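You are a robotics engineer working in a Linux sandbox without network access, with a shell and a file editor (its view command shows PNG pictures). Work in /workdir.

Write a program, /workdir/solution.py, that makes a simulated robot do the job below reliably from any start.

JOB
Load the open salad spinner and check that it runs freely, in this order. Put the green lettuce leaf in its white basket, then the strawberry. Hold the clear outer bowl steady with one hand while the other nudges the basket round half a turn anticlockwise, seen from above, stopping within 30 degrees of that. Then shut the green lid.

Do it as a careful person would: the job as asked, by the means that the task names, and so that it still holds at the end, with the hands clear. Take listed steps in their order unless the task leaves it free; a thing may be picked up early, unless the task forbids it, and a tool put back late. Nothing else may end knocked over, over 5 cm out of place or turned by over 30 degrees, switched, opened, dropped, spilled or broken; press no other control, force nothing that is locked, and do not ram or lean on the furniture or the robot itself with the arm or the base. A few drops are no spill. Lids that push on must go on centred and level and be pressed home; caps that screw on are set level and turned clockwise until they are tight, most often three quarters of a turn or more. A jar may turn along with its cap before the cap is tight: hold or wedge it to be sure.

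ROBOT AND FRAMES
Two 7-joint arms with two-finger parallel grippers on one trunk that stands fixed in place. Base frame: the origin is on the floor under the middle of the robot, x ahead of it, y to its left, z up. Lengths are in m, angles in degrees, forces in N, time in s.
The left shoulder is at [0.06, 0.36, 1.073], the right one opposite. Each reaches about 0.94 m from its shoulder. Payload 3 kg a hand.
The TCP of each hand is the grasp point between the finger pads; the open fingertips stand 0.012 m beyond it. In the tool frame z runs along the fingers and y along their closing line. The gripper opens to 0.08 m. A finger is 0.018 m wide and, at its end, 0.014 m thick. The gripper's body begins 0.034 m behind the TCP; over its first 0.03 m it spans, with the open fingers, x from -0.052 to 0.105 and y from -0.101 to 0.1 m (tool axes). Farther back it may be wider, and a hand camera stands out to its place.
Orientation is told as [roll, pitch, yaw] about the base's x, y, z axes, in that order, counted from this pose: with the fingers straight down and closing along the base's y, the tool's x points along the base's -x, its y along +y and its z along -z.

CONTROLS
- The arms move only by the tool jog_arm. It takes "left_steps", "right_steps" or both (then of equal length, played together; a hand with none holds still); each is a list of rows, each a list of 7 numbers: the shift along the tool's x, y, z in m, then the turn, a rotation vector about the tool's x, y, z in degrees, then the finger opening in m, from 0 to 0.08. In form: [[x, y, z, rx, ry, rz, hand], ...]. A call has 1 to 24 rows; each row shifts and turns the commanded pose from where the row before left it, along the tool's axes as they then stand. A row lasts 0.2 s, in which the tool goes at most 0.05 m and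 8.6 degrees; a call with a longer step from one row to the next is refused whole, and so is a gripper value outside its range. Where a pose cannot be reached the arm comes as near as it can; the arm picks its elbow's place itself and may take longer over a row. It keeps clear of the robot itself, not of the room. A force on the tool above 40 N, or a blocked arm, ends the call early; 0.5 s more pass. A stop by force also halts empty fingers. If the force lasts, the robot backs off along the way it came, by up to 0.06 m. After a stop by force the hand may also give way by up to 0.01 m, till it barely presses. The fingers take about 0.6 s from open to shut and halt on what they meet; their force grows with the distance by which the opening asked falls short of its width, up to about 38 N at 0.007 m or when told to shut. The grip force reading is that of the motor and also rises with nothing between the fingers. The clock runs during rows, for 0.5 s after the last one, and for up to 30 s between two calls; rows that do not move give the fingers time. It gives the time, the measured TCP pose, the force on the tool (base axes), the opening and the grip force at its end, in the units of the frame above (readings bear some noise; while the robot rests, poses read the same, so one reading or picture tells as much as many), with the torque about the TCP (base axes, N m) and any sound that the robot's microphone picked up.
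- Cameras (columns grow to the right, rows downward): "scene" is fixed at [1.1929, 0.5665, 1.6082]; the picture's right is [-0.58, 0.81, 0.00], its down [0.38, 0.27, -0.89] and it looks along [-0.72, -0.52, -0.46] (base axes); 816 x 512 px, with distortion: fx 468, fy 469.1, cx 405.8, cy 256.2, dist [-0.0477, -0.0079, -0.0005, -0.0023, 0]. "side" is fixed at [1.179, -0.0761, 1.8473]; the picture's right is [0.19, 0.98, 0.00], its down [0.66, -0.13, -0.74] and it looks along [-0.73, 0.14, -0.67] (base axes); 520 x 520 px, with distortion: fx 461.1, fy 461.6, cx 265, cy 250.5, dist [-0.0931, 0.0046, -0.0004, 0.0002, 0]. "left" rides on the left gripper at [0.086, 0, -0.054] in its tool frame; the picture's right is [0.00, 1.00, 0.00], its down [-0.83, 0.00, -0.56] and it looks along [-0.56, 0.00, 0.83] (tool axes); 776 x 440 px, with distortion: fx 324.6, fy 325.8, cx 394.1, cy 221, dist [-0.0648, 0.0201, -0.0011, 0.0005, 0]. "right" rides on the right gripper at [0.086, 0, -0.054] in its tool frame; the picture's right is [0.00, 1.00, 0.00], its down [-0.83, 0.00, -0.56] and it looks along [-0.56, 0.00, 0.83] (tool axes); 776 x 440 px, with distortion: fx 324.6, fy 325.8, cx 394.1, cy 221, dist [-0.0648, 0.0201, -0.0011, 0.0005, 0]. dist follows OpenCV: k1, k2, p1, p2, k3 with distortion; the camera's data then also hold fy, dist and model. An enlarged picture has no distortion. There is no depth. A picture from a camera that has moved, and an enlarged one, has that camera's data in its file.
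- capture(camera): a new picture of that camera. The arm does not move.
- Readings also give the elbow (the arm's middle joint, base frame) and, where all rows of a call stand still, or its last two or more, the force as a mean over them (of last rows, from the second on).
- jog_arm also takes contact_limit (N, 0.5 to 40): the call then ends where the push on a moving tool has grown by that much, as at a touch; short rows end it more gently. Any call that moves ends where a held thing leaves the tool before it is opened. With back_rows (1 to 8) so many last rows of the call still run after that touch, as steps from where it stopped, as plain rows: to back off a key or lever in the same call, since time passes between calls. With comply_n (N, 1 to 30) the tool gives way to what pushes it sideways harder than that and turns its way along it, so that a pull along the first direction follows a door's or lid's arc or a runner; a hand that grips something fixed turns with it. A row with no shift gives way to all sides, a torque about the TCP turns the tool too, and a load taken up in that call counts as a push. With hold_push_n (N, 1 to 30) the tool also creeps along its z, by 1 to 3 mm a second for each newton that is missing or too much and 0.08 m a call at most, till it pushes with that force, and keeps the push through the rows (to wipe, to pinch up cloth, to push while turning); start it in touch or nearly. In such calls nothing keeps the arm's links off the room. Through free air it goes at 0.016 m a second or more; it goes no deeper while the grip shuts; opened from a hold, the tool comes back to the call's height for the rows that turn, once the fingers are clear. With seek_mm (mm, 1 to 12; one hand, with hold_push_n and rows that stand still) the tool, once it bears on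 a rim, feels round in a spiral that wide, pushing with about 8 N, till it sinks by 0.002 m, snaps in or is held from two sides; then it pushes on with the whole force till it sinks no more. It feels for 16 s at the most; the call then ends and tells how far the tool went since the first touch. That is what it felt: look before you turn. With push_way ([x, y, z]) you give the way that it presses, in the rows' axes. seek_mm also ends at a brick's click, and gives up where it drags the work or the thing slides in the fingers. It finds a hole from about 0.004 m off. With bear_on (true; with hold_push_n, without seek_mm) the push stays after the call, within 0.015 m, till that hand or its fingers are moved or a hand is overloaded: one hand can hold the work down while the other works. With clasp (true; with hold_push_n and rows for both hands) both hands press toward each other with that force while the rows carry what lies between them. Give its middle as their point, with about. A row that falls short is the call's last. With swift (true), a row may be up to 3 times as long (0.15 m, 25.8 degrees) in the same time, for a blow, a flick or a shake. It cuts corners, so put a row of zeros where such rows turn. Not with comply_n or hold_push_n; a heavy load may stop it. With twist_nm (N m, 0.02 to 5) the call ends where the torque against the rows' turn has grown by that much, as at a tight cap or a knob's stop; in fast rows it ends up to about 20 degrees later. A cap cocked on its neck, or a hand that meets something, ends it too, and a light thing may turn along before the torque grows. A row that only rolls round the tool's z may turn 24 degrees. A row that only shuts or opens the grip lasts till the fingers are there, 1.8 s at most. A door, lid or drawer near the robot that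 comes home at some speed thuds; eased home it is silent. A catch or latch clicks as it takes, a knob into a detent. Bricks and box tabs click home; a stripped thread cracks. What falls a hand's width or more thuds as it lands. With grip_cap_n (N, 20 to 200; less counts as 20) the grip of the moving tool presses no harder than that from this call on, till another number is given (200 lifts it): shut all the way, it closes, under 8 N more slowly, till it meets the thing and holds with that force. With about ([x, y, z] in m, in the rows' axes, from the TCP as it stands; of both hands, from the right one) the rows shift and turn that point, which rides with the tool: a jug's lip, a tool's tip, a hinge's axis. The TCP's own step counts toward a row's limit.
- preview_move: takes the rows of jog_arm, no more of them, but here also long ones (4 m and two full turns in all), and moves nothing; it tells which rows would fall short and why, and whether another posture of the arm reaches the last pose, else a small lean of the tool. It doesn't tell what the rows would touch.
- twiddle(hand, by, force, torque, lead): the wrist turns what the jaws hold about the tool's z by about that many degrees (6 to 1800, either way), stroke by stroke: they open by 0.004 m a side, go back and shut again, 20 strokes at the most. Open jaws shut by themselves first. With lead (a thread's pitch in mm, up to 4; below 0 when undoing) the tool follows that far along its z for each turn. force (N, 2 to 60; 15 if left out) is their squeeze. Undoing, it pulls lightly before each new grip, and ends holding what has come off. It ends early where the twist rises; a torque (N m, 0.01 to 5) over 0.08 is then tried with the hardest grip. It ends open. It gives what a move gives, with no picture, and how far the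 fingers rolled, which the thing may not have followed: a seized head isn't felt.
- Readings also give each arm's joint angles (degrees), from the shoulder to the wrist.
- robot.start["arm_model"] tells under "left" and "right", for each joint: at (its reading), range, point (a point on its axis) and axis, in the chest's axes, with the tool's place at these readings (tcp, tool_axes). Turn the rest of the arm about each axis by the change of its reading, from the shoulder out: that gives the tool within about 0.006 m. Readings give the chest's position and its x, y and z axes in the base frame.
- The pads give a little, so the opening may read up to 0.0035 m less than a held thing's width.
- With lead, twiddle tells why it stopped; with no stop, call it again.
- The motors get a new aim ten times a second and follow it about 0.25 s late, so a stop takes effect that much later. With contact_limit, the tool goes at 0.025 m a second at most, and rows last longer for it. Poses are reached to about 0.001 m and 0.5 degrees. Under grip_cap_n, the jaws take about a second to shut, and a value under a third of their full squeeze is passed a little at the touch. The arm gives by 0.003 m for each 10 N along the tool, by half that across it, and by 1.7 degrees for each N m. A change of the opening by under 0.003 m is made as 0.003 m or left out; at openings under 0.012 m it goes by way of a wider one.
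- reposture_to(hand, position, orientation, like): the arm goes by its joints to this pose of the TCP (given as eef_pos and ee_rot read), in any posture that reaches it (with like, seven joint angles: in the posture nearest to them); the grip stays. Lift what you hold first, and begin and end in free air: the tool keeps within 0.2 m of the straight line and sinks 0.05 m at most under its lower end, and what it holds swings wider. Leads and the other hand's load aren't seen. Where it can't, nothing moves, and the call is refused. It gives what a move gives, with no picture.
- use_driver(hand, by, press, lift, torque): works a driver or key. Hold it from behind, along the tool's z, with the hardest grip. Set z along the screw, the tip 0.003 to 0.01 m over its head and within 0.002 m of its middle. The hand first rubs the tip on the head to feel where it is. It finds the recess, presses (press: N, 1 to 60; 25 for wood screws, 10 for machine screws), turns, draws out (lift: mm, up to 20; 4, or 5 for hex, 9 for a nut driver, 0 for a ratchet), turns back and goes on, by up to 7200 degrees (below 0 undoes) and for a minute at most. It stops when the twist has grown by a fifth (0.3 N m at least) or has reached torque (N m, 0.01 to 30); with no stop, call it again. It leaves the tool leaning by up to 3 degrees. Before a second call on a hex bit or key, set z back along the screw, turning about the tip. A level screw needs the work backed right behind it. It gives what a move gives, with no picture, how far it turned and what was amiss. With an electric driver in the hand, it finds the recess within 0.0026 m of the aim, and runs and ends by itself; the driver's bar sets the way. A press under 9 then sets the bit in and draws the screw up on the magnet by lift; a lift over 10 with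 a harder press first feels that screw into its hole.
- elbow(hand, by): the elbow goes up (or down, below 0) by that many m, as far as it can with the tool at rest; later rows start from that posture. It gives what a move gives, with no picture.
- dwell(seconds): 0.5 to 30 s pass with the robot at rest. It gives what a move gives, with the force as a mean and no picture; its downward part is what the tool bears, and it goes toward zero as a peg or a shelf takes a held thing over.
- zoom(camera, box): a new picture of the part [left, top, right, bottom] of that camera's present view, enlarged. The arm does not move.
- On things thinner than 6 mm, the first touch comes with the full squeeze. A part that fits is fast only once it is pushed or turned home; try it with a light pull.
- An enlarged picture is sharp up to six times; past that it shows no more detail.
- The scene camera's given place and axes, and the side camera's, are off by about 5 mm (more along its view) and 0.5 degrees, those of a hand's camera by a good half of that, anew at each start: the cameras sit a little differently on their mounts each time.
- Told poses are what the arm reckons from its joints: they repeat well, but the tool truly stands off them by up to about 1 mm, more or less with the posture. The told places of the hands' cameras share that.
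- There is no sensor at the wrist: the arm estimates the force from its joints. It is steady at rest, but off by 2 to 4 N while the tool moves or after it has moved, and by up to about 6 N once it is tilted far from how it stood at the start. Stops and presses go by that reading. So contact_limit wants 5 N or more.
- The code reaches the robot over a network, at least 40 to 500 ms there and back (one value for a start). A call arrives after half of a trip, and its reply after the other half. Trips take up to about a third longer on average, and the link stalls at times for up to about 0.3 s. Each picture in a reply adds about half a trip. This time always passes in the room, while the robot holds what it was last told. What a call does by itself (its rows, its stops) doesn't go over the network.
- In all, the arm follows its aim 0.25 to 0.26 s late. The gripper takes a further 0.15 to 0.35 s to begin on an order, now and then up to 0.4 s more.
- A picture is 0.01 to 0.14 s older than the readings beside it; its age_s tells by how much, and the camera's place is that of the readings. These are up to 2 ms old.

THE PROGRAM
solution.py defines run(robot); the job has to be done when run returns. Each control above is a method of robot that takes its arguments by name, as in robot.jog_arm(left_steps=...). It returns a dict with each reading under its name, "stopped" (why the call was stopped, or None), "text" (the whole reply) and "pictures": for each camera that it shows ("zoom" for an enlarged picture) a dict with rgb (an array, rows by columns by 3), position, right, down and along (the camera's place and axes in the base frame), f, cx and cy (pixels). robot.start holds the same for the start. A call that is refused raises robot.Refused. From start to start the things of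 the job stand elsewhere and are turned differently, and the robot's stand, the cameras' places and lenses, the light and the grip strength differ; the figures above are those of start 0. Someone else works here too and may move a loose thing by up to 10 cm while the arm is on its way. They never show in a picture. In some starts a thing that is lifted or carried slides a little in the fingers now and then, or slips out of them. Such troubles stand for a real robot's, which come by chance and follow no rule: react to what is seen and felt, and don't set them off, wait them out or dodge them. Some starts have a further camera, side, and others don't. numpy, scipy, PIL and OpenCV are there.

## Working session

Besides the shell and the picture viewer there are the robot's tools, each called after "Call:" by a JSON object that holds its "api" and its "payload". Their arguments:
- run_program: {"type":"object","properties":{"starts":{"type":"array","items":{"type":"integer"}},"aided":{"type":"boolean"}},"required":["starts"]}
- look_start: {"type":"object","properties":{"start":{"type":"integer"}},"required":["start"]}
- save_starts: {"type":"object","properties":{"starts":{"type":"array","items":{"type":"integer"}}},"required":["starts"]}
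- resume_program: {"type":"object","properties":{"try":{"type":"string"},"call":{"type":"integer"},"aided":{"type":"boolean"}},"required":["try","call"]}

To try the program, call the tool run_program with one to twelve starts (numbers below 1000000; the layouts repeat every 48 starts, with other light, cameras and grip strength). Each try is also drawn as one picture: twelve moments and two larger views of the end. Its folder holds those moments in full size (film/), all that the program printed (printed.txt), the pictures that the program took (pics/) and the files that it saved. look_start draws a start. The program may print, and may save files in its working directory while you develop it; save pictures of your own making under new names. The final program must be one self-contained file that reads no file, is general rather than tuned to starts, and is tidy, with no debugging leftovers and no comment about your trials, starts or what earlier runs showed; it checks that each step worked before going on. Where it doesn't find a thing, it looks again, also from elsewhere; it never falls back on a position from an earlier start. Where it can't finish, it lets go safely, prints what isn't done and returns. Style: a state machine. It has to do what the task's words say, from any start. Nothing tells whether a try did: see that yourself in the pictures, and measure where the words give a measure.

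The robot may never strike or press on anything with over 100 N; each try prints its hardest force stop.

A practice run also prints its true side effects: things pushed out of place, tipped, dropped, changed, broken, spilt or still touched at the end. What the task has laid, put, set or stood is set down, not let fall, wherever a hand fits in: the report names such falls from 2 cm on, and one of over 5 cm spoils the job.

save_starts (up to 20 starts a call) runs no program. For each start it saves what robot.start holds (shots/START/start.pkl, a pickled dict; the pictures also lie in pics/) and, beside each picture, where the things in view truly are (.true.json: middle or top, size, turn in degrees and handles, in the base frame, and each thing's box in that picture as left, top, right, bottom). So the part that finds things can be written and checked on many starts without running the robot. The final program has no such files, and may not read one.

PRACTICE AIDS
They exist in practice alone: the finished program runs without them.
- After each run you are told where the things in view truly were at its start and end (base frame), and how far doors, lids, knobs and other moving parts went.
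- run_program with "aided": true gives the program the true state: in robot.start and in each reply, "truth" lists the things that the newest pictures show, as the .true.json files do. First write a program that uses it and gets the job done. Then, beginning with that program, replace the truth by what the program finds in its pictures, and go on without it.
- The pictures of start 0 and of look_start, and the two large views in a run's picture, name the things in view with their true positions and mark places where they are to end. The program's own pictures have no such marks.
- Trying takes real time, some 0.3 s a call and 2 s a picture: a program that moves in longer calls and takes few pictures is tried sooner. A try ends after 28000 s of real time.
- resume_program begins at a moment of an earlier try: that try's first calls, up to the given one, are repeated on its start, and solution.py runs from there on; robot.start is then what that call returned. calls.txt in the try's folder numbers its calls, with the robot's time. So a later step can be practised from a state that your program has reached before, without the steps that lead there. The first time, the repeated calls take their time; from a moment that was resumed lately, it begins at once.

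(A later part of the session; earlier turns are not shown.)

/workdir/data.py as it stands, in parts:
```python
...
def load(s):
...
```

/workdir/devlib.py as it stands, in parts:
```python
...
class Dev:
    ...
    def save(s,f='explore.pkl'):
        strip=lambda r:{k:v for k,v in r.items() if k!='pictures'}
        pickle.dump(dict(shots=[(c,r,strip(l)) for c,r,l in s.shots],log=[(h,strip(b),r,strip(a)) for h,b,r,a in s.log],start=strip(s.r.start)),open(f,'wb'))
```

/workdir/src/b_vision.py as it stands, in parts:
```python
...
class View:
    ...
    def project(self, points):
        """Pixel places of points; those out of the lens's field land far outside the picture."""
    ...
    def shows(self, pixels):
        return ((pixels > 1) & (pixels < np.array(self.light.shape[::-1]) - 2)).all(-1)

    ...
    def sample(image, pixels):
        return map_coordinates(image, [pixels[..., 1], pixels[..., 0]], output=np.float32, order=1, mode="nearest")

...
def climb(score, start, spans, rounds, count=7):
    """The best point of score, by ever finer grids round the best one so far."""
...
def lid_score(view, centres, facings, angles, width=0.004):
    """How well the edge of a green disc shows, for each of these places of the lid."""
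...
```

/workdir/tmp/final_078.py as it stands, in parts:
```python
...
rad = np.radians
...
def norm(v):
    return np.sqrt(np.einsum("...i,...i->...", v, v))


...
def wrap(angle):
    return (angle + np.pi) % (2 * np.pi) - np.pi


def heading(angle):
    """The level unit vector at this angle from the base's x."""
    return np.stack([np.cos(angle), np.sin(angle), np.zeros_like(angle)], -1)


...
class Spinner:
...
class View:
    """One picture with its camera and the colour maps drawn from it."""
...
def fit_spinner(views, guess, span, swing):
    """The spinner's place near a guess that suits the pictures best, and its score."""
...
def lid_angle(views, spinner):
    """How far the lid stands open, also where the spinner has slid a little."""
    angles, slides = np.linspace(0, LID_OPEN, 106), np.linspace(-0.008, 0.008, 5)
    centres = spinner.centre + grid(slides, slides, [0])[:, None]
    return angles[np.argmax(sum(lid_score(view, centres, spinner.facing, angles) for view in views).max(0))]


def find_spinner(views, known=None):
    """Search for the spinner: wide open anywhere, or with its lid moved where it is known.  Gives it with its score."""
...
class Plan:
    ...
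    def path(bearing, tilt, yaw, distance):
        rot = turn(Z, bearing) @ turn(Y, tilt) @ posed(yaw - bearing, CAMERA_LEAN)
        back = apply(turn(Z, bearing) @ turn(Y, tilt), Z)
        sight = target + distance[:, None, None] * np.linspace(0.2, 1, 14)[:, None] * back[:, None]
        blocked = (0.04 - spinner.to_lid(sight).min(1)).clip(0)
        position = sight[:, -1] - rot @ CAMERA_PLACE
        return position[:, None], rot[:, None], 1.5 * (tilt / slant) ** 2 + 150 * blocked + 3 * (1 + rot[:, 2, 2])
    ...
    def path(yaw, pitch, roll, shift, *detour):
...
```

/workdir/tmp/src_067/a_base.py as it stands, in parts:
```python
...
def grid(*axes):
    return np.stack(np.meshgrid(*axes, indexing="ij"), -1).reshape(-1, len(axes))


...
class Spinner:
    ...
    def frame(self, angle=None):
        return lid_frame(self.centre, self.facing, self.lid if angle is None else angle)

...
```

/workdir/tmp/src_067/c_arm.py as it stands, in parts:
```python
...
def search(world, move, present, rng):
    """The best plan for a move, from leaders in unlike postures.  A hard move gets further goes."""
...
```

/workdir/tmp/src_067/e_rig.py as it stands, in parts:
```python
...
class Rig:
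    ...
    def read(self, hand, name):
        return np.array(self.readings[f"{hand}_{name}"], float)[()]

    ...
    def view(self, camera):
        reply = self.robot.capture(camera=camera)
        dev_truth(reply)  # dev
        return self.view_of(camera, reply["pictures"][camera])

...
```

Call:
{"api": "resume_program", "payload": {"try": "runs/078_start1123", "call": 149, "aided": true}}

```text
start 1123: the program ran to its end; ended at 715 s after 193 calls; force stops 0; side effects: none; picture: runs/100_start1123/film.png
truly, at the start (base frame, m): lettuce leaf middle [0.727, -0.334, 0.904], turned -152.0 degrees; salad spinner basket top [0.703, -0.113, 0.916], turned 81.0 degrees; strawberry middle [0.887, 0.343, 0.914], turned -41.0 degrees; salad spinner middle [0.696, -0.112, 0.964], turned 81.0 degrees; salad spinner basket middle [0.703, -0.113, 0.947], turned to -0.0 degrees (shut 0.0, open 360.0); salad spinner lid middle [0.532, -0.085, 1.158], turned to 105.0 degrees (shut 0.0, open 105.0); salad spinner crank middle [0.497, -0.079, 1.103], turned to 0.0 degrees (shut 0.0, open 360.0)
truly, at the end (base frame, m): lettuce leaf middle [0.735, -0.133, 0.92], turned -7.0 degrees; salad spinner basket top [0.694, -0.127, 0.916], turned -118.0 degrees; strawberry middle [0.674, -0.111, 0.931], turned 140.0 degrees; salad spinner middle [0.688, -0.123, 0.964], turned 58.0 degrees; salad spinner basket middle [0.694, -0.127, 0.947], turned to 183.9 degrees (shut 0.0, open 360.0); salad spinner lid middle [0.696, -0.128, 1.029], turned to -0.0 degrees (shut 0.0, open 105.0); salad spinner crank middle [0.659, -0.105, 1.077], turned to 1.3 degrees (shut 0.0, open 360.0); soda carafe middle [1.061, -0.03, 0.995], turned -90.0 degrees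; crown cap middle [1.038, -0.167, 0.908], turned 90.0 degrees; crown cap middle [1.038, -0.213, 0.908], turned 90.0 degrees; plain brew bottle middle [0.95, -0.345, 1.014], turned -90.0 degrees; crown cap tin middle [1.061, -0.19, 0.91], turned 94.0 degrees; crown cap middle [1.084, -0.167, 0.908], turned 90.0 degrees; soda carafe middle [1.061, 0.08, 0.995], turned -90.0 degrees; crown cap middle [1.084, -0.213, 0.908], turned 90.0 degrees; plain brew bottle middle [1.035, -0.345, 1.014], turned -90.0 degrees
truly, parts that move: salad spinner basket turns from 0 (shut) to 360 (open) degrees: -0 at the start, -0 to -0 on the way, -0 at the end; salad spinner lid turns from 0 (shut) to 105 (open) degrees: 105 at the start, -0 to 105 on the way, -0 at the end; salad spinner crank turns from 0 (shut) to 360 (open) degrees: 0 at the start, 0 to 1.3 on the way, 1.3 at the end; salad spinner basket turns from 0 (shut) to 360 (open) degrees: 181.8 at the start, 181.8 to 181.8 on the way, 181.8 at the end; food dehydrator heat dial turns from 0 (shut) to 180 (open) degrees: 0 at the start, 0 to 0 on the way, 0 at the end; salad spinner basket turns from 0 (shut) to 360 (open) degrees: 181.5 at the start, 181.5 to 181.5 on the way, 181.5 at the end; salad spinner basket turns from 0 (shut) to 360 (open) degrees: 181.3 at the start, 181.3 to 181.3 on the way, 181.3 at the end; salad spinner basket turns from 0 (shut) to 360 (open) degrees: 181.2 at the start, 181.2 to 181.2 on the way, 181.2 at the end
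        truth leaf ([0.747, -0.103, 0.92], 13.0, 0) | strawberry ([0.683, -0.103, 0.931], 160.0, 102) | spinner ([0.697, -0.109, 0.964], 81.0, 0) | basket 181.8 | lid 105.0
STATE survey 304.5
    spinner [ 0.7056 -0.1088] 170.8 ERR [0.6 2.2] 0.2
STATE cycle 304.5
    spinner [ 0.7056 -0.1088] 171.2 ERR [0.6 2.2] 0.6
roll -4.282309312695616
0 drop z 1.0602 lid 7.2 dF [2.5 1.4 0.1] dT [-0.3  0.3  0.1] thud moved 1
1 drop z 1.0918 lid -0.0 dF [ 0.  -0.1  0. ] dT [ 0. -0.  0.]  moved 0
2 drop z 1.0873 lid -0.0 dF [-0.1 -0.1  0. ] dT [0. 0. 0.]  moved 0
3 drop z 1.0907 lid -0.0 dF [ 0.  -0.1  0. ] dT [ 0. -0. -0.]  moved 0
4 drop z 1.0903 lid -0.0 dF [ 0.   0.1 -0.1] dT [-0.  0.  0.]  moved 0
5 drop z 1.0887 lid -0.0 dF [-0.9 -0.9 -1.8] dT [0.1 0.1 0.2]  moved 0
6 drop z 1.1083 lid -0.0 dF [ 0.8  0.1 -0.5] dT [-0.2  0.1  0. ]  moved 0
7 drop z 1.0994 lid -0.0 dF [ 0.1  1.4 -0.6] dT [-0.2  0.2 -0. ]  moved 0
8 drop z 1.0853 lid -0.0 dF [-1.7  1.9 -1.1] dT [-0.2 -0.2  0.1]  moved 0
9 drop z 1.0999 lid -0.0 dF [ 0.6 -0.7 -0.8] dT [0.2 0.1 0. ]  moved 0
10 drop z 1.0992 lid -0.0 dF [ 0.1  0.  -0.1] dT [0. 0. 0.]  moved 0
11 drop z 1.0857 lid -0.0 dF [-1.3 -0.8  0.5] dT [ 0.  -0.1  0.1]  moved 0
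Not done: putting the lettuce leaf in the basket, putting the strawberry in the basket, turning the basket, shutting the lid.
STATES survey cycle
```

```bash
cd /workdir; cp tmp/final_078.py solution.py
```

```text
(no output)
```

View /workdir/runs/100_start1123/film.png

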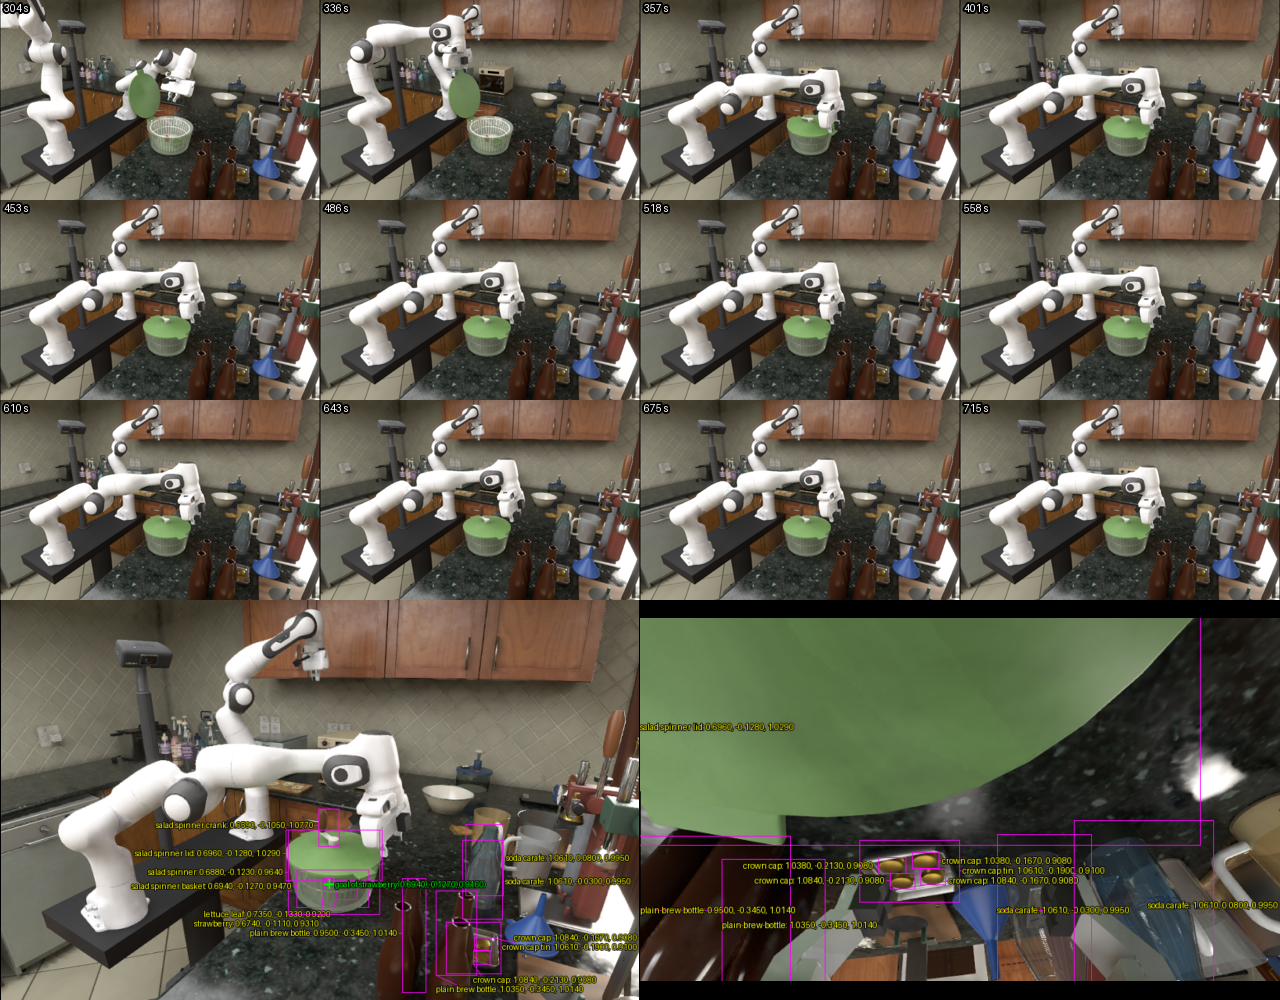

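```bash
cd /workdir; python - <<'EOF'
import glob,re,numpy as np
by={}
for f in sorted(glob.glob('runs/0[4-6]*/printed.txt')):
    t=open(f).read()
    m=re.findall(r'plan shutting (\w+) cost ([\d.]+) fault ([\d.]+) \[([^\]]*)\]',t)
    if not m: continue
    n=np.array(m[-1][3].split(),float)
    if len(n)<6: continue
    by.setdefault(int(re.search(r'start(\d+)',f)[1])%48,[]).append('%.0f/%.1f'%(np.degrees(n[0]),np.degrees(n[5])))
for k in sorted(by): print(k,by[k])
EOF
cat tmp/lidtest.py | head -40; ls shots | wc -l; cat devlib.py | head -60
```

```text
0 ['0/-0.6']
1 ['29/-6.1']
2 ['0/0.7', '0/0.5']
3 ['0/-0.1', '0/0.1']
4 ['11/1.2']
5 ['0/0.1']
6 ['0/0.5', '0/0.3', '0/0.2']
7 ['30/-0.5', '29/-0.9']
8 ['0/-0.2', '0/-0.4']
10 ['0/0.5', '0/-1.1']
11 ['0/-1.4']
12 ['0/1.9']
13 ['0/-3.8', '0/-3.6', '0/-4.4', '0/-4.2', '0/-4.1', '0/-4.4', '0/-5.2']
14 ['0/-0.2']
15 ['0/-0.1']
16 ['0/0.1', '0/-0.2']
17 ['0/-6.8', '0/0.5']
18 ['0/-0.1', '0/-0.1', '0/0.3']
19 ['1/-3.5']
20 ['0/0.3']
21 ['0/-0.3', '0/0.6', '0/0.1', '0/0.1', '0/-0.3', '0/-0.1', '0/-0.3', '0/0.3', '0/0.1', '0/0.5', '0/-0.2']
22 ['0/-0.2']
23 ['0/-0.2']
24 ['0/-0.7', '0/1.0', '0/-0.5', '0/0.3']
28 ['0/-0.1', '0/-0.2']
29 ['0/0.5']
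30 ['0/0.4', '0/-0.2', '0/-0.1', '0/0.3', '0/-0.1', '0/-0.3', '0/-0.5', '0/-0.0', '0/0.1']
47 ['0/-0.2']
import sys, json, glob, os, time, numpy as np
os.environ['OMP_NUM_THREADS']='1'
sys.path.insert(0,'/workdir')
from PIL import Image
from multiprocessing import Pool
import importlib.util
sp=importlib.util.spec_from_file_location('S','tmp/final_067.py'); S=importlib.util.module_from_spec(sp); sys.modules['S']=S; sp.loader.exec_module(S)
def V(f):
    p=json.load(open(f[:-3]+'json')); p['rgb']=np.array(Image.open(f).convert('RGB'))
    return S.View(p, fixed=('scene' in f or 'side' in f))
def new(views, spinner):
    angles=np.linspace(0,S.LID_OPEN,106)
    slides=np.linspace(-0.008,0.008,5)
    centres=spinner.centre+S.grid(slides,slides,[0])[:,None]
    return angles[np.argmax(sum(S.lid_score(v,centres,spinner.facing,angles) for v in views).max(0))]
def one(d):
    fs=sorted(glob.glob(d+'/pics/*.png'))
    rng=np.random.default_rng(1)
    first=[V(f) for f in fs if os.path.basename(f).startswith('000')]
    op,sc=S.find_spinner(first)
    i=max(j for j,f in enumerate(fs) if f.endswith('_scene.png'))
    if '1047' in d: i=[j for j,f in enumerate(fs) if '212_scene' in f][0]; last=[V(f) for f in fs[i:i+5]]
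    else: last=[V(f) for f in fs[i:]]
    best,val=S.climb(lambda t: sum(S.lid_score(v,t*(1,1,0),op.facing,0.0,0.008) for v in last),[*op.centre[:2],0],[0.03,0.03,0],3,count=13)
    sh=S.Spinner(best*(1,1,0),op.facing,0.0)
    out=[]
    for k in range(12):
        dc=np.r_[S.heading(rng.uniform(0,7))[:2]*rng.uniform(0.003,0.014),0]; df=np.radians(rng.uniform(-4,4))
        a=S.Spinner(sh.centre+dc,sh.facing+df,0.0); b=S.Spinner(op.centre+dc,op.facing+df)
        t=time.time(); n=new(last,a); t=time.time()-t
        out.append(np.r_[np.degrees([S.lid_angle(last,a),n,S.lid_angle(last[:-1],a),new(last[:-1],a),S.lid_angle(first,b),new(first,b)]),t])
    return d,sc,val,np.array(out)
if __name__=='__main__':
    ds=[d for r in ('064','065','067','068') for d in sorted(glob.glob(f'runs/{r}_start*'))]
    R=Pool(os.cpu_count()).map(one,ds)
    A=np.concatenate([r[3] for r in R])
    print(len(A),'shut read as >20: old',(A[:,0]>20).sum(),'new',(A[:,1]>20).sum(),'| without last look: old',(A[:,2]>20).sum(),'new',(A[:,3]>20).sum())
    print('shut max new',A[:,1].max(),'open read <95: old',(A[:,4]<95).sum(),'new',(A[:,5]<95).sum(),'open read <20: old',(A[:,4]<20).sum(),'new',(A[:,5]<20).sum(),'time',A[:,6].mean())
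    print(np.percentile(A[:,4],[1,10,50]),np.percentile(A[:,5],[1,10,50]))
    for d,sc,val,o in R:
50
import numpy as np, pickle
from scipy.spatial.transform import Rotation as Rot
R0=np.diag([-1.,1,-1])
def ori(rpy): return Rot.from_euler('xyz',rpy,degrees=True).as_matrix()@R0
def rot(axis,deg): a=np.array(axis,float); return Rot.from_rotvec(a/np.linalg.norm(a)*np.radians(deg)).as_matrix()
class Dev:
    def __init__(s,robot):
        s.r=robot; s.last=robot.start; s.shots=[]; s.log=[]; s.g={h:robot.start[h+'_finger_gap'] for h in('left','right')}
    def pose(s,h): return np.array(s.last[h+'_eef_pos']),ori(s.last[h+'_ee_rot'])
    def show(s,h,tag=''):
        r=s.last; print(tag,h,'t',r['time_s'],r[h+'_eef_pos'],r[h+'_ee_rot'],'F',r[h+'_wrist_force'],'gap',r[h+'_finger_gap'],r[h+'_grasp_force'],r['stopped'] or '', *[l for l in r['text'].split('\n') if 'sound' in l or 'hear' in l])
    def path(s,h,poses,g=None,step=0.04,astep=8,tag='',quiet=False,**kw):
        if g is not None: s.g[h]=g
        p0,Ra=s.pose(h); rows=[]
        for p,R in poses:
            p=np.array(p,float); rv=Rot.from_matrix(Ra.T@R).as_rotvec()
            n=int(max(np.linalg.norm(p-p0)/step,np.degrees(np.linalg.norm(rv))/astep))+1
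            for i in range(n):
                Ri=Ra@Rot.from_rotvec(rv*i/n).as_matrix()
                rows.append([float(x) for x in [*(Ri.T@(p-p0)/n),*np.degrees(rv/n),s.g[h]]])
            p0,Ra=p,R
        for i in range(0,len(rows),24):
            b=s.last; s.last=s.r.jog_arm(**{h+'_steps':rows[i:i+24]},**kw); s.log.append((h,b,rows[i:i+24],s.last))
            if s.last['stopped']: break
        if not quiet: s.show(h,tag)
        return s.last
    def go(s,h,p,R=None,g=None,**kw):
        return s.path(h,[(p,s.pose(h)[1] if R is None else R)],g,**kw)
    def grip(s,h,g,**kw):
        s.g[h]=g; s.last=s.r.jog_arm(**{h+'_steps':[[0,0,0,0,0,0,g]]*4},**kw); s.show(h,'grip %.4f'%g)
    def dwell(s,h,t=0.5): s.last=s.r.dwell(seconds=t); s.show(h,'dwell')
    def cap(s,c):
        r=s.r.capture(camera=c); s.shots.append((c,r,s.last)); return r
    def zoom(s,c,b):
        r=s.r.zoom(camera=c,box=b); s.shots.append(('zoom',r,s.last)); return r
    def truth(s,c='scene',names=None):
        r=s.cap(c); th={t['name']+('T' if 'top' in t else ''):t for t in r['truth']}
        print('   truth',{k.replace('salad spinner','sp'):(t.get('now') if 'now' in t else (t.get('centre'),t.get('yaw'),t.get('tilt'))) for k,t in th.items() if 'top' not in t and('salad' in k or 'leaf' in k or 'straw' in k)})
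        return th
    def save(s,f='explore.pkl'):
        strip=lambda r:{k:v for k,v in r.items() if k!='pictures'}
        pickle.dump(dict(shots=[(c,r,strip(l)) for c,r,l in s.shots],log=[(h,strip(b),r,strip(a)) for h,b,r,a in s.log],start=strip(s.r.start)),open(f,'wb'))
```

```bash
cd /workdir; for d in $(grep -l "STATE shut" runs/0[3-6]*/printed.txt); do awk '/STATE shut/{f=1} /STATE check_lid/{f=0} f' $d | grep "gap 0.0[45]" | grep "0.0480" | grep -v "changed by as much" | grep -i "stopped\|short\|reach" | sed "s|^|$d |" | cut -c1-260; done; echo; for d in runs/036_start7 runs/043_start55 runs/054_start487 runs/043_start49 runs/042_start23 runs/066_start1018; do echo == $d; awk '/STATE shut/{f=1} /STATE check_lid/{f=0} f' $d/printed.txt | grep -v repost | tail -12 | cut -c1-230; done
```

```text
runs/032_start2/printed.txt        451.6 left jog_ar at [0.7811 0.2198 1.026 ] off [-0.6 -0.6  3. ] F [ 1.   0.1 -2.6] gap 0.0458/0.0480 0.3 N stopped in row 19 (left hand): the held thing left the tool; the commanded pose is now the
runs/042_start23/printed.txt        245.2 left jog_ar at [0.4623 0.0189 1.0583] off [ 3.2 -0.3 34.3] F [ 1.6  0.7 -0.6] gap 0.0450/0.0480 0.1 N stopped in row 10 (left hand): the held thing left the tool; the commanded pose is now the heard: thud
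runs/043_start49/printed.txt        266.5 left jog_ar at [0.6368 0.1241 1.2096] off [11.  -0.3 13.7] F [-0.4  1.8  1.1] gap 0.0468/0.0480 1.7 N stopped in row 7 (left hand): the held thing left the tool; the commanded pose is now the  heard: thud
runs/043_start53/printed.txt        294.2 right jog_ar at [0.5016 0.0895 1.0694] off [ 3.9 -1.2 45.4] F [-0.9 -2.3 -1.2] gap 0.0460/0.0480 0.0 N stopped in row 6 (right hand): the held thing left the tool; the commanded pose is now the heard: thud

== runs/036_start7
    plan shutting left cost 7.41 fault 0.0006 [ 0.51  -0.527  1.374 -0.059 -0.224 -0.003] [  16.  -14.    7.  102.   -5.   66. -165.]
       317.5 left jog_ar at [0.6008 0.1495 1.2907] off [ 0.3 -0.3 -0.1] F [ 1.5 -0.1  1.8] gap 0.0695/0.0700 0.0 N 
       319.9 left jog_ar at [0.601  0.1496 1.2911] off [ 0.5 -0.2  0.3] F [-0.1 -1.7  2.4] gap 0.0532/0.0540 0.4 N 
       322.0 left jog_ar at [0.6009 0.1496 1.2911] off [ 0.4 -0.2  0.3] F [ 0.1 -0.9  2. ] gap 0.0499/0.0480 16.9 N 
        truth leaf ([0.828, 0.152, 0.92], -171.0, 0) | strawberry ([0.793, 0.146, 0.928], -22.0, 130) | spinner ([0.797, 0.12, 0.964], 81.0, 0) | basket 180.3 | lid 104.8
       327.7 left jog_ar at [0.829  0.1168 1.2507] off [-0.6  0.2 -0.9] F [-2.7 -2.9 -4.2] gap 0.0499/0.0480 16.4 N 
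       330.0 left jog_ar at [0.8868 0.1082 1.1959] off [-0.7  0.  -0.4] F [-2.8 -2.7 -1.8] gap 0.0499/0.0480 16.9 N 
        truth leaf ([0.833, 0.153, 0.921], -170.0, 0) | strawberry ([0.798, 0.147, 0.928], -22.0, 130) | spinner ([0.802, 0.121, 0.964], 82.0, 0) | lid 38.1
       331.9 left jog_ar at [0.8924 0.1073 1.1896] off [-17.6   2.4  31.7] F [ 5.6 -1.5  0.1] gap 0.0499/0.0480 16.6 N stopped in row 5 (left hand): the force on the tool changed by as much as was asked; the c
        truth leaf ([0.834, 0.153, 0.921], -170.0, 0) | strawberry ([0.799, 0.147, 0.928], -22.0, 130) | lid 36.5
       333.6 left jog_ar at [0.8919 0.1071 1.1889] off [-0.5 -0.2 -0.7] F [ 1.9 -3.8  0.6] gap 0.0618/0.0619 0.0 N  heard: thud
       335.1 left jog_ar at [0.8585 0.1124 1.2262] off [-0.9  0.3 -0.7] F [ 1.7 -2.5  1.4] gap 0.0618/0.0619 0.0 N 
== runs/043_start55
    plan shutting left cost 7.49 fault 0.0006 [ 0.515 -0.244  1.441 -0.084 -0.229 -0.009] [  16.  -11.    7.   97.   -4.   72. -164.]
       318.3 left jog_ar at [0.6014 0.1461 1.2911] off [-0.1  0.2  0.3] F [0.5 0.2 0.7] gap 0.0694/0.0700 0.0 N 
       320.1 left jog_ar at [0.6013 0.1461 1.291 ] off [-0.2  0.2  0.2] F [0.7 0.3 0.6] gap 0.0545/0.0540 0.1 N 
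       321.9 left jog_ar at [0.6013 0.146  1.291 ] off [-0.2  0.1  0.2] F [0.6 0.6 0.7] gap 0.0500/0.0480 19.4 N 
        truth leaf ([0.832, 0.155, 0.92], -166.0, 0) | spinner ([0.799, 0.119, 0.964], 82.0, 0) | basket 177.3 | lid 104.9
       327.8 left jog_ar at [0.8296 0.115  1.2511] off [-0.5  0.3 -1. ] F [-2.1  1.2 -1.1] gap 0.0500/0.0480 19.1 N 
       330.7 left jog_ar at [0.8877 0.1073 1.197 ] off [-0.4  0.5 -0.2] F [1.9 0.1 2. ] gap 0.0500/0.0480 19.5 N 
        truth leaf ([0.837, 0.154, 0.92], -166.0, 0) | strawberry ([0.826, 0.108, 0.93], 153.0, 48) | spinner ([0.803, 0.117, 0.964], 82.0, 0) | basket 178.0 | lid 38.4
       334.8 left jog_ar at [0.9103 0.1043 1.1599] off [-0.3  0.6  1. ] F [ 5.1 -0.9  3. ] gap 0.0500/0.0480 19.9 N 
        truth leaf ([0.837, 0.154, 0.921], -166.0, 0) | strawberry ([0.825, 0.108, 0.931], 153.0, 48) | spinner ([0.803, 0.117, 0.965], 82.0, 0) | lid 28.7
       337.7 left jog_ar at [0.9114 0.104  1.1593] off [0.8 0.3 0.4] F [ 0.7 -0.5 -0.8] gap 0.0618/0.0620 0.0 N  heard: thud
       339.6 left jog_ar at [0.8772 0.1087 1.1955] off [ 0.1 -0.1 -0.2] F [0.8 0.4 0.2] gap 0.0618/0.0620 0.1 N 
== runs/054_start487
    plan shutting left cost 7.57 fault 0.0006 [ 0.514 -0.562  1.599 -0.052 -0.237 -0.016] [   8.   -3.   14.   84.   -2.   85. -166.]
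       292.4 left jog_ar at [0.6011 0.1442 1.2911] off [-0.2  0.   0.3] F [ 1.5 -1.  -1.6] gap 0.0699/0.0700 0.1 N 
       294.2 left jog_ar at [0.6012 0.1443 1.291 ] off [-0.1  0.1  0.2] F [ 1.5 -1.1 -1.7] gap 0.0542/0.0540 0.1 N 
       296.0 left jog_ar at [0.6011 0.1442 1.291 ] off [-0.2  0.   0.2] F [ 0.7 -0.8 -1.2] gap 0.0499/0.0480 18.0 N 
        truth leaf ([0.824, 0.155, 0.92], -167.0, 0) | strawberry ([0.8, 0.084, 0.933], 167.0, 39) | spinner ([0.799, 0.118, 0.964], 82.0, 0) | basket 178.1 | lid 104.9
       301.5 left jog_ar at [0.83   0.1128 1.2519] off [ 0.1  0.3 -0.1] F [ 0.5  2.5 -2.7] gap 0.0499/0.0480 18.7 N 
       303.7 left jog_ar at [0.8877 0.1043 1.1968] off [-0.2 -0.1 -0.3] F [ 2.6 -1.  -0.3] gap 0.0499/0.0480 18.1 N 
        truth leaf ([0.829, 0.154, 0.921], -169.0, 0) | strawberry ([0.802, 0.083, 0.934], 165.0, 39) | spinner ([0.803, 0.118, 0.964], 81.0, 0) | basket 178.0 | lid 38.4
       307.5 left jog_ar at [0.9106 0.1017 1.1601] off [0.2 0.4 1.3] F [ 4.  -2.4 -0.2] gap 0.0499/0.0480 17.8 N 
        truth leaf ([0.829, 0.154, 0.921], -169.0, 1) | strawberry ([0.802, 0.084, 0.934], 165.0, 39) | spinner ([0.803, 0.118, 0.965], 81.0, 1) | lid 29.0
       309.6 left jog_ar at [0.9113 0.1014 1.1594] off [0.9 0.1 0.6] F [ 0.4 -2.  -3.3] gap 0.0619/0.0619 0.1 N  heard: thud
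       311.0 left jog_ar at [0.8768 0.1073 1.1938] off [ 0.   0.4 -1.5] F [ 1.5 -2.2 -3.7] gap 0.0619/0.0619 0.1 N 
== runs/043_start49
    lid score 0.22
    spinner [0.7071 0.1229] -1.0 ERR [1.1 1.9] -1.0
    plan shutting left cost 8.13 fault 0.0007 [ 0.508  0.104  3.274  0.114  1.176 -0.106] [  43.   36.  -48.   75.  -52.  -11. -102.]
       255.9 left jog_ar at [0.9156 0.1192 1.2905] off [-0.6 -0.  -0.4] F [-2.1  1.3  1.3] gap 0.0697/0.0700 0.1 N 
       257.5 left jog_ar at [0.9156 0.1191 1.2906] off [-0.6 -0.1 -0.3] F [-1.4  1.6  1.5] gap 0.0538/0.0540 0.6 N 
       259.0 left jog_ar at [0.9157 0.119  1.2906] off [-0.5 -0.2 -0.3] F [-1.6  1.   1.2] gap 0.0504/0.0480 18.1 N 
        truth leaf ([0.681, 0.094, 0.92], -113.0, 0) | strawberry ([0.707, 0.163, 0.93], 110.0, 48) | spinner ([0.714, 0.121, 0.964], -90.0, 0) | basket 176.2 | lid 104.8
       264.6 left jog_ar at [0.6847 0.124  1.2508] off [ 0.3  0.7 -0.5] F [ 2.9  3.1 -0.4] gap 0.0501/0.0480 18.0 N 
       266.5 left jog_ar at [0.6368 0.1241 1.2096] off [11.  -0.3 13.7] F [-0.4  1.8  1.1] gap 0.0468/0.0480 1.7 N stopped in row 7 (left hand): the held thing left the tool; the commanded pose is now the  heard: thud
        truth leaf ([0.678, 0.094, 0.92], -115.0, 0) | strawberry ([0.706, 0.162, 0.93], 109.0, 48) | spinner ([0.712, 0.119, 0.964], -92.0, 0) | basket 176.7 | lid -0.0
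       267.8 left jog_ar at [0.6371 0.124  1.2097] off [ 0.3 -0.1  0.1] F [-0.4  1.3 -0.4] gap 0.0585/0.0588 0.0 N 
       269.1 left jog_ar at [0.5996 0.1303 1.242 ] off [ 0.2 -0.  -0.2] F [-0.2  1.1  0. ] gap 0.0585/0.0588 0.1 N 
== runs/042_start23
    plan shutting left cost 1.19 fault 0.0002 [ 0.     1.     2.917  0.018  1.503 -0.004] [  14.   17.   18.   82.  -57.   35. -118.]
       229.6 left jog_ar at [0.8083 0.0191 1.2904] off [ 0.1 -0.2 -0.5] F [ 0.4 -1.5  0.2] gap 0.0704/0.0700 0.1 N 
       231.4 left jog_ar at [0.8084 0.0191 1.2905] off [ 0.2 -0.2 -0.4] F [ 0.7 -1.4 -0.1] gap 0.0554/0.0540 0.1 N 
       233.5 left jog_ar at [0.8084 0.0189 1.2905] off [ 0.2 -0.4 -0.4] F [ 0.6 -1.3 -0.3] gap 0.0498/0.0480 19.8 N 
        truth leaf ([0.6, 0.059, 0.92], 105.0, 0) | basket 180.5
       239.0 left jog_ar at [0.5571 0.019  1.2342] off [ 0.6 -0.2 -0.6] F [ 3.1 -0.4 -2.8] gap 0.0500/0.0480 20.2 N 
       242.8 left jog_ar at [0.4664 0.0194 1.0843] off [ 1.   0.2 -0.3] F [ 5.9 -1.2 -1.7] gap 0.0500/0.0480 19.7 N 
        truth leaf ([0.596, 0.06, 0.92], 105.0, 0) | strawberry ([0.62, 0.007, 0.93], 145.0, 48) | spinner ([0.602, 0.019, 0.964], -90.0, 0) | basket 180.3 | lid 10.1
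       245.2 left jog_ar at [0.4623 0.0189 1.0583] off [ 3.2 -0.3 34.3] F [ 1.6  0.7 -0.6] gap 0.0450/0.0480 0.1 N stopped in row 10 (left hand): the held thing left the tool; the commanded pose is now the heard: thud
        truth spinner ([0.601, 0.018, 0.964], -90.0, 0) | lid -0.0
       246.6 left jog_ar at [0.4623 0.0188 1.0586] off [ 0.  -0.1  0.3] F [ 1.2  1.  -0.6] gap 0.0570/0.0570 0.0 N 
       248.0 left jog_ar at [0.4129 0.0195 1.063 ] off [0.4 0.3 0.1] F [-0.1 -1.6  0.4] gap 0.0570/0.0570 0.0 N 
== runs/066_start1018
    plan shutting right cost 0.89 fault 0.0001 [ 0.     1.    -0.071 -0.002 -0.061 -0.019] [  65.   49.    9.   55. -111.  127.   93.]
       344.3 right jog_ar at [0.5203 0.1377 1.2905] off [-0.1 -0.2 -0.3] F [ 1.1 -0.6  0.8] gap 0.0696/0.0700 0.0 N 
       345.9 right jog_ar at [0.52   0.1378 1.2909] off [-0.4 -0.1  0.1] F [-0.2 -3.3  1. ] gap 0.0544/0.0540 0.8 N 
       351.8 right jog_ar at [0.5201 0.1376 1.2909] off [-0.3 -0.3  0.1] F [ 0.4 -1.1  1.1] gap 0.0500/0.0480 5.0 N 
        truth leaf ([0.649, -0.066, 0.92], -69.0, 0) | strawberry ([0.618, -0.043, 0.93], 21.0, 0) | spinner ([0.642, -0.022, 0.964], 37.0, 0) | basket 184.6 | lid 104.9
       357.4 right jog_ar at [ 0.6723 -0.0635  1.2352] off [ 0.5 -0.3  0.4] F [3.3 3.1 1.2] gap 0.0500/0.0480 5.6 N 
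       361.2 right jog_ar at [ 0.7264 -0.136   1.0842] off [-0.2 -0.  -0.3] F [ 0.5 -0.4  2.4] gap 0.0500/0.0480 5.8 N 
        truth leaf ([0.649, -0.068, 0.92], -70.0, 0) | strawberry ([0.618, -0.044, 0.93], 20.0, 0) | spinner ([0.643, -0.024, 0.964], 36.0, 0) | lid 11.8
       366.1 right jog_ar at [ 0.7297 -0.1403  1.0279] off [-0.7  0.7  3.9] F [-0.8  2.2  4.2] gap 0.0500/0.0480 5.4 N stopped in row 21 (right hand): the force on the tool changed by as much as was asked; the heard: thud
        truth lid -0.0
       367.8 right jog_ar at [ 0.7301 -0.1412  1.0279] off [ 0.4 -0.9  0. ] F [0.2 1.1 3. ] gap 0.0620/0.0620 0.1 N 
       369.2 right jog_ar at [ 0.7276 -0.1387  1.0772] off [ 0.9 -0.7 -0.6] F [ 3.   2.3 -0.7] gap 0.0620/0.0620 0.0 N 
```

```bash
cd /workdir; cat > tmp/lidtest2.py <<'EOF'
import sys, json, glob, os, time, numpy as np
os.environ['OMP_NUM_THREADS']='1'
sys.path.insert(0,'/workdir')
from PIL import Image
from multiprocessing import Pool
import importlib.util
sp=importlib.util.spec_from_file_location('S','tmp/final_078.py'); S=importlib.util.module_from_spec(sp); sys.modules['S']=S; sp.loader.exec_module(S)
def V(f):
    p=json.load(open(f[:-3]+'json')); p['rgb']=np.array(Image.open(f).convert('RGB'))
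    return S.View(p, fixed=('scene' in f or 'side' in f))
def one(d):
    fs=sorted(glob.glob(d+'/pics/*.png'))
    first=[V(f) for f in fs if os.path.basename(f).startswith('000')]
    op,sc=S.find_spinner(first)
    i=max(j for j,f in enumerate(fs) if f.endswith('_scene.png'))
    last=[V(f) for f in fs[i:]]
    a=S.lid_angle(last,op)
    g=S.Spinner(op.centre,op.facing,a)
    f,s=S.fit_spinner(last,g,0.03,S.rad(6))
    f2,s2=S.fit_spinner(last[:-1],g,0.03,S.rad(6))
    far=[S.fit_spinner(last,S.Spinner(op.centre+0.13*S.heading(np.array(b)),op.facing,S.lid_angle(last,S.Spinner(op.centre+0.13*S.heading(np.array(b)),op.facing))),0.03,S.rad(6))[1] for b in (0.,2.,4.)]
    return d,len(last),np.degrees(a),s,1000*S.norm(f.centre-op.centre),np.degrees(S.wrap(f.facing-op.facing)),s2,max(far)
if __name__=='__main__':
    ds=[d for r in ('064','065','067','068','069','078') for d in sorted(glob.glob(f'runs/{r}_start*'))]
    for r in sorted(Pool(os.cpu_count()).map(one,ds),key=lambda r:r[3]): print('%s n %d lid %.0f score %.2f shift %.0f turn %.0f  without last %.2f far %.2f'%r)
EOF
python tmp/lidtest2.py
```

```text
runs/078_start1141 n 5 lid 0 score 0.37 shift 46 turn -6  without last 0.37 far 0.34
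runs/064_start1000 n 5 lid 1 score 0.38 shift 6 turn 7  without last 0.33 far 0.32
runs/078_start1123 n 5 lid 4 score 0.46 shift 12 turn -4  without last 0.35 far 0.55
runs/064_start1006 n 5 lid 0 score 0.55 shift 9 turn -5  without last 0.37 far 0.39
runs/069_start1069 n 5 lid 4 score 0.57 shift 8 turn 3  without last 0.29 far 0.30
runs/067_start1034 n 5 lid 2 score 0.73 shift 7 turn -2  without last 0.32 far 0.31
runs/068_start1039 n 5 lid 0 score 0.76 shift 5 turn 3  without last 0.25 far 0.34
runs/064_start1008 n 5 lid 2 score 0.78 shift 7 turn 0  without last 0.32 far 0.37
runs/069_start1077 n 5 lid 0 score 0.84 shift 2 turn -5  without last 0.38 far 0.36
runs/068_start1042 n 5 lid 0 score 0.84 shift 5 turn -1  without last 0.45 far 0.50
runs/067_start1025 n 5 lid 0 score 0.86 shift 2 turn -2  without last 0.51 far 0.37
runs/069_start1073 n 5 lid 0 score 0.87 shift 2 turn -6  without last 0.37 far 0.27
runs/069_start1054 n 5 lid 0 score 0.87 shift 7 turn -2  without last 0.43 far 0.30
runs/065_start1019 n 5 lid 0 score 0.89 shift 7 turn 2  without last 0.52 far 0.40
runs/068_start1043 n 5 lid 0 score 0.92 shift 3 turn -2  without last 0.41 far 0.35
runs/078_start1134 n 5 lid 0 score 0.94 shift 8 turn 1  without last 0.49 far 0.40
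runs/064_start1004 n 5 lid 2 score 0.96 shift 9 turn 0  without last 0.47 far 0.46
runs/069_start1057 n 5 lid 3 score 0.96 shift 13 turn 2  without last 0.71 far 0.36
runs/065_start1022 n 5 lid 0 score 0.99 shift 10 turn -3  without last 0.51 far 0.38
runs/078_start1114 n 5 lid 0 score 1.00 shift 7 turn -0  without last 0.43 far 0.38
runs/067_start1024 n 5 lid 0 score 1.03 shift 3 turn 0  without last 0.66 far 0.47
runs/065_start1023 n 5 lid 0 score 1.03 shift 3 turn -1  without last 0.47 far 0.28
runs/069_start1095 n 5 lid 2 score 1.04 shift 3 turn -3  without last 0.45 far 0.40
runs/067_start1027 n 5 lid 1 score 1.04 shift 6 turn 3  without last 0.44 far 0.45
runs/064_start1011 n 5 lid 1 score 1.05 shift 1 turn 2  without last 0.47 far 0.35
runs/069_start1060 n 5 lid 2 score 1.07 shift 7 turn -2  without last 0.54 far 0.64
runs/067_start1029 n 5 lid 1 score 1.08 shift 4 turn -1  without last 0.55 far 0.33
runs/078_start1120 n 5 lid 0 score 1.08 shift 2 turn -3  without last 0.61 far 0.42
runs/069_start1051 n 5 lid 0 score 1.09 shift 8 turn 1  without last 0.72 far 0.30
runs/065_start1020 n 5 lid 1 score 1.11 shift 3 turn 1  without last 0.57 far 0.53
runs/069_start1066 n 5 lid 0 score 1.12 shift 14 turn -5  without last 0.54 far 0.41
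runs/078_start1108 n 5 lid 1 score 1.13 shift 4 turn -2  without last 0.61 far 0.51
runs/078_start1112 n 5 lid 1 score 1.14 shift 9 turn -1  without last 0.50 far 0.39
runs/067_start1032 n 5 lid 0 score 1.14 shift 3 turn 1  without last 0.51 far 0.35
runs/068_start1036 n 5 lid 2 score 1.14 shift 6 turn -2  without last 0.47 far 0.38
runs/064_start1010 n 5 lid 0 score 1.15 shift 6 turn -0  without last 0.55 far 0.48
runs/078_start1143 n 5 lid 1 score 1.16 shift 9 turn -5  without last 0.54 far 0.41
runs/068_start1045 n 5 lid 0 score 1.18 shift 6 turn -2  without last 0.41 far 0.38
runs/065_start1014 n 5 lid 0 score 1.18 shift 5 turn -3  without last 0.53 far 0.35
runs/078_start1131 n 5 lid 0 score 1.19 shift 6 turn 3  without last 0.71 far 0.45
runs/067_start1030 n 5 lid 0 score 1.20 shift 2 turn 2  without last 0.91 far 0.38
runs/064_start1005 n 5 lid 0 score 1.20 shift 6 turn 0  without last 0.54 far 0.32
runs/068_start1041 n 5 lid 0 score 1.22 shift 8 turn 0  without last 0.65 far 0.44
runs/067_start1035 n 5 lid 0 score 1.23 shift 4 turn 3  without last 0.83 far 0.49
runs/065_start1021 n 5 lid 0 score 1.23 shift 4 turn -4  without last 0.43 far 0.48
runs/065_start1015 n 5 lid 0 score 1.25 shift 8 turn 2  without last 0.88 far 0.46
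runs/068_start1037 n 5 lid 1 score 1.25 shift 9 turn 1  without last 0.51 far 0.33
runs/065_start1018 n 5 lid 1 score 1.26 shift 5 turn -3  without last 0.52 far 0.35
runs/068_start1044 n 5 lid 1 score 1.29 shift 12 turn -1  without last 0.58 far 0.54
runs/078_start1138 n 5 lid 0 score 1.29 shift 8 turn 2  without last 0.61 far 0.46
runs/069_start1048 n 5 lid 0 score 1.29 shift 14 turn -0  without last 0.70 far 0.45
runs/067_start1033 n 5 lid 0 score 1.29 shift 2 turn -3  without last 0.80 far 0.40
runs/068_start1038 n 5 lid 0 score 1.31 shift 10 turn 0  without last 0.46 far 0.37
runs/065_start1016 n 5 lid 1 score 1.33 shift 12 turn 1  without last 0.70 far 0.40
runs/067_start1026 n 5 lid 0 score 1.35 shift 4 turn -3  without last 0.88 far 0.42
runs/064_start1007 n 5 lid 0 score 1.36 shift 5 turn -0  without last 0.93 far 0.70
runs/068_start1040 n 5 lid 1 score 1.39 shift 5 turn -8  without last 1.03 far 0.46
runs/065_start1012 n 5 lid 0 score 1.39 shift 6 turn -2  without last 0.64 far 0.57
runs/064_start1002 n 5 lid 0 score 1.41 shift 4 turn 3  without last 0.88 far 0.61
runs/069_start1094 n 5 lid 0 score 1.42 shift 6 turn 0  without last 0.82 far 0.43
runs/065_start1017 n 5 lid 0 score 1.42 shift 5 turn 1  without last 0.96 far 0.44
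runs/065_start1013 n 5 lid 0 score 1.44 shift 4 turn -0  without last 1.06 far 0.36
runs/064_start1003 n 5 lid 1 score 1.45 shift 8 turn -0  without last 0.96 far 0.36
runs/078_start1147 n 5 lid 1 score 1.49 shift 7 turn 3  without last 0.95 far 0.36
runs/067_start1028 n 5 lid 0 score 1.52 shift 10 turn -3  without last 0.76 far 0.56
runs/078_start1144 n 5 lid 0 score 1.53 shift 9 turn -2  without last 0.82 far 0.48
runs/069_start1083 n 5 lid 0 score 1.62 shift 11 turn -1  without last 1.13 far 0.42
runs/064_start1001 n 5 lid 0 score 1.68 shift 3 turn -0  without last 1.02 far 0.38
runs/068_start1046 n 5 lid 0 score 1.72 shift 9 turn -1  without last 1.16 far 0.62
runs/067_start1031 n 5 lid 0 score 1.75 shift 5 turn 2  without last 1.05 far 0.47
runs/068_start1047 n 7 lid 1 score 1.83 shift 4 turn -8  without last 1.30 far 0.48
runs/064_start1009 n 5 lid 2 score 1.94 shift 9 turn 1  without last 1.16 far 0.49
```

```bash
cd /workdir; cat > tmp/lidtest3.py <<'EOF'
exec(open('tmp/lidtest2.py').read().split('def one')[0])
def face(view, sp):
    hinge, radial, lateral, top = sp.frame()
    r, s, _ = (S.grid([0.06,0.085,0.11],[0],[0])[:,:1,None]*S.heading(np.linspace(0,6.28,36))).reshape(-1,3).T
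    pts = hinge + np.outer(S.HINGE_R + r, radial) + np.outer(s, lateral)
    px = view.project(pts)
    return (view.sample(view.green, px)*view.shows(px)).mean()
def edge(views, sp, span=0.03):
    return S.climb(lambda t: sum(S.lid_score(v, t*(1,1,0), sp.facing, sp.lid) for v in views), sp.centre[:2].tolist()+[0], [span,span,0], 1, count=21)[1]
def one(d):
    fs=sorted(glob.glob(d+'/pics/*.png'))
    first=[V(f) for f in fs if os.path.basename(f).startswith('000')]
    op,sc=S.find_spinner(first)
    i=max(j for j,f in enumerate(fs) if f.endswith('_scene.png'))
    last=[V(f) for f in fs[i:]]
    g=S.Spinner(op.centre,op.facing,S.lid_angle(last,op))
    far=[S.Spinner(op.centre+0.1*S.heading(np.array(b)),op.facing,0.0) for b in (0.,2.,4.)]
    return d,face(last[-1],g),face(last[0],g),edge(last[-1:],g),max(face(last[-1],f) for f in far),max(edge(last[-1:],f) for f in far)
if __name__=='__main__':
    ds=[d for r in ('064','065','067','068','069','078') for d in sorted(glob.glob(f'runs/{r}_start*'))]
    R=sorted(Pool(os.cpu_count()).map(one,ds),key=lambda r:r[1])
    for r in R[:16]: print('%s face %.2f (scene %.2f) edge %.2f | far face %.2f edge %.2f'%r)
    print(np.percentile([r[1:] for r in R],[5,10,50,90,100],axis=0).round(2))
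EOF
python tmp/lidtest3.py; python - <<'EOF'
from PIL import Image
import glob
ims=[Image.open(sorted(glob.glob(f'/workdir/runs/{r}/pics/*.png'))[-1]) for r in ('064_start1000','064_start1006','069_start1069','067_start1034')]
W=Image.new('RGB',(776*2,880))
for i,m in enumerate(ims): W.paste(m,(776*(i%2),440*(i//2)))
W.save('/workdir/tmp/v.png')
EOF
```

```text
runs/078_start1123 face 0.00 (scene 0.81) edge 0.00 | far face 0.00 edge 0.00
runs/064_start1000 face 0.18 (scene 0.37) edge 0.13 | far face 0.13 edge 0.04
runs/064_start1006 face 0.31 (scene 0.54) edge 0.19 | far face 0.12 edge 0.03
runs/067_start1034 face 0.60 (scene 0.50) edge 0.39 | far face 0.36 edge 0.05
runs/069_start1069 face 0.60 (scene 0.38) edge 0.39 | far face 0.36 edge 0.04
runs/078_start1141 face 0.61 (scene 0.88) edge 0.07 | far face 0.52 edge 0.11
runs/078_start1108 face 0.62 (scene 0.55) edge 0.52 | far face 0.38 edge 0.05
runs/069_start1051 face 0.62 (scene 0.16) edge 0.43 | far face 0.37 edge 0.05
runs/078_start1131 face 0.62 (scene 0.22) edge 0.47 | far face 0.36 edge 0.06
runs/068_start1042 face 0.67 (scene 0.59) edge 0.56 | far face 0.39 edge 0.05
runs/068_start1043 face 0.67 (scene 0.50) edge 0.50 | far face 0.35 edge 0.07
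runs/068_start1039 face 0.68 (scene 0.29) edge 0.57 | far face 0.40 edge 0.05
runs/064_start1002 face 0.69 (scene 0.47) edge 0.51 | far face 0.36 edge 0.05
runs/069_start1073 face 0.70 (scene 0.63) edge 0.51 | far face 0.35 edge 0.05
runs/068_start1041 face 0.71 (scene 0.20) edge 0.56 | far face 0.39 edge 0.07
runs/069_start1048 face 0.72 (scene 0.18) edge 0.55 | far face 0.44 edge 0.06
[[0.6  0.19 0.3  0.35 0.04]
 [0.62 0.25 0.42 0.36 0.05]
 [0.82 0.62 0.6  0.46 0.07]
 [0.94 0.89 0.74 0.51 0.09]
 [0.97 0.93 0.84 0.54 0.11]]
```

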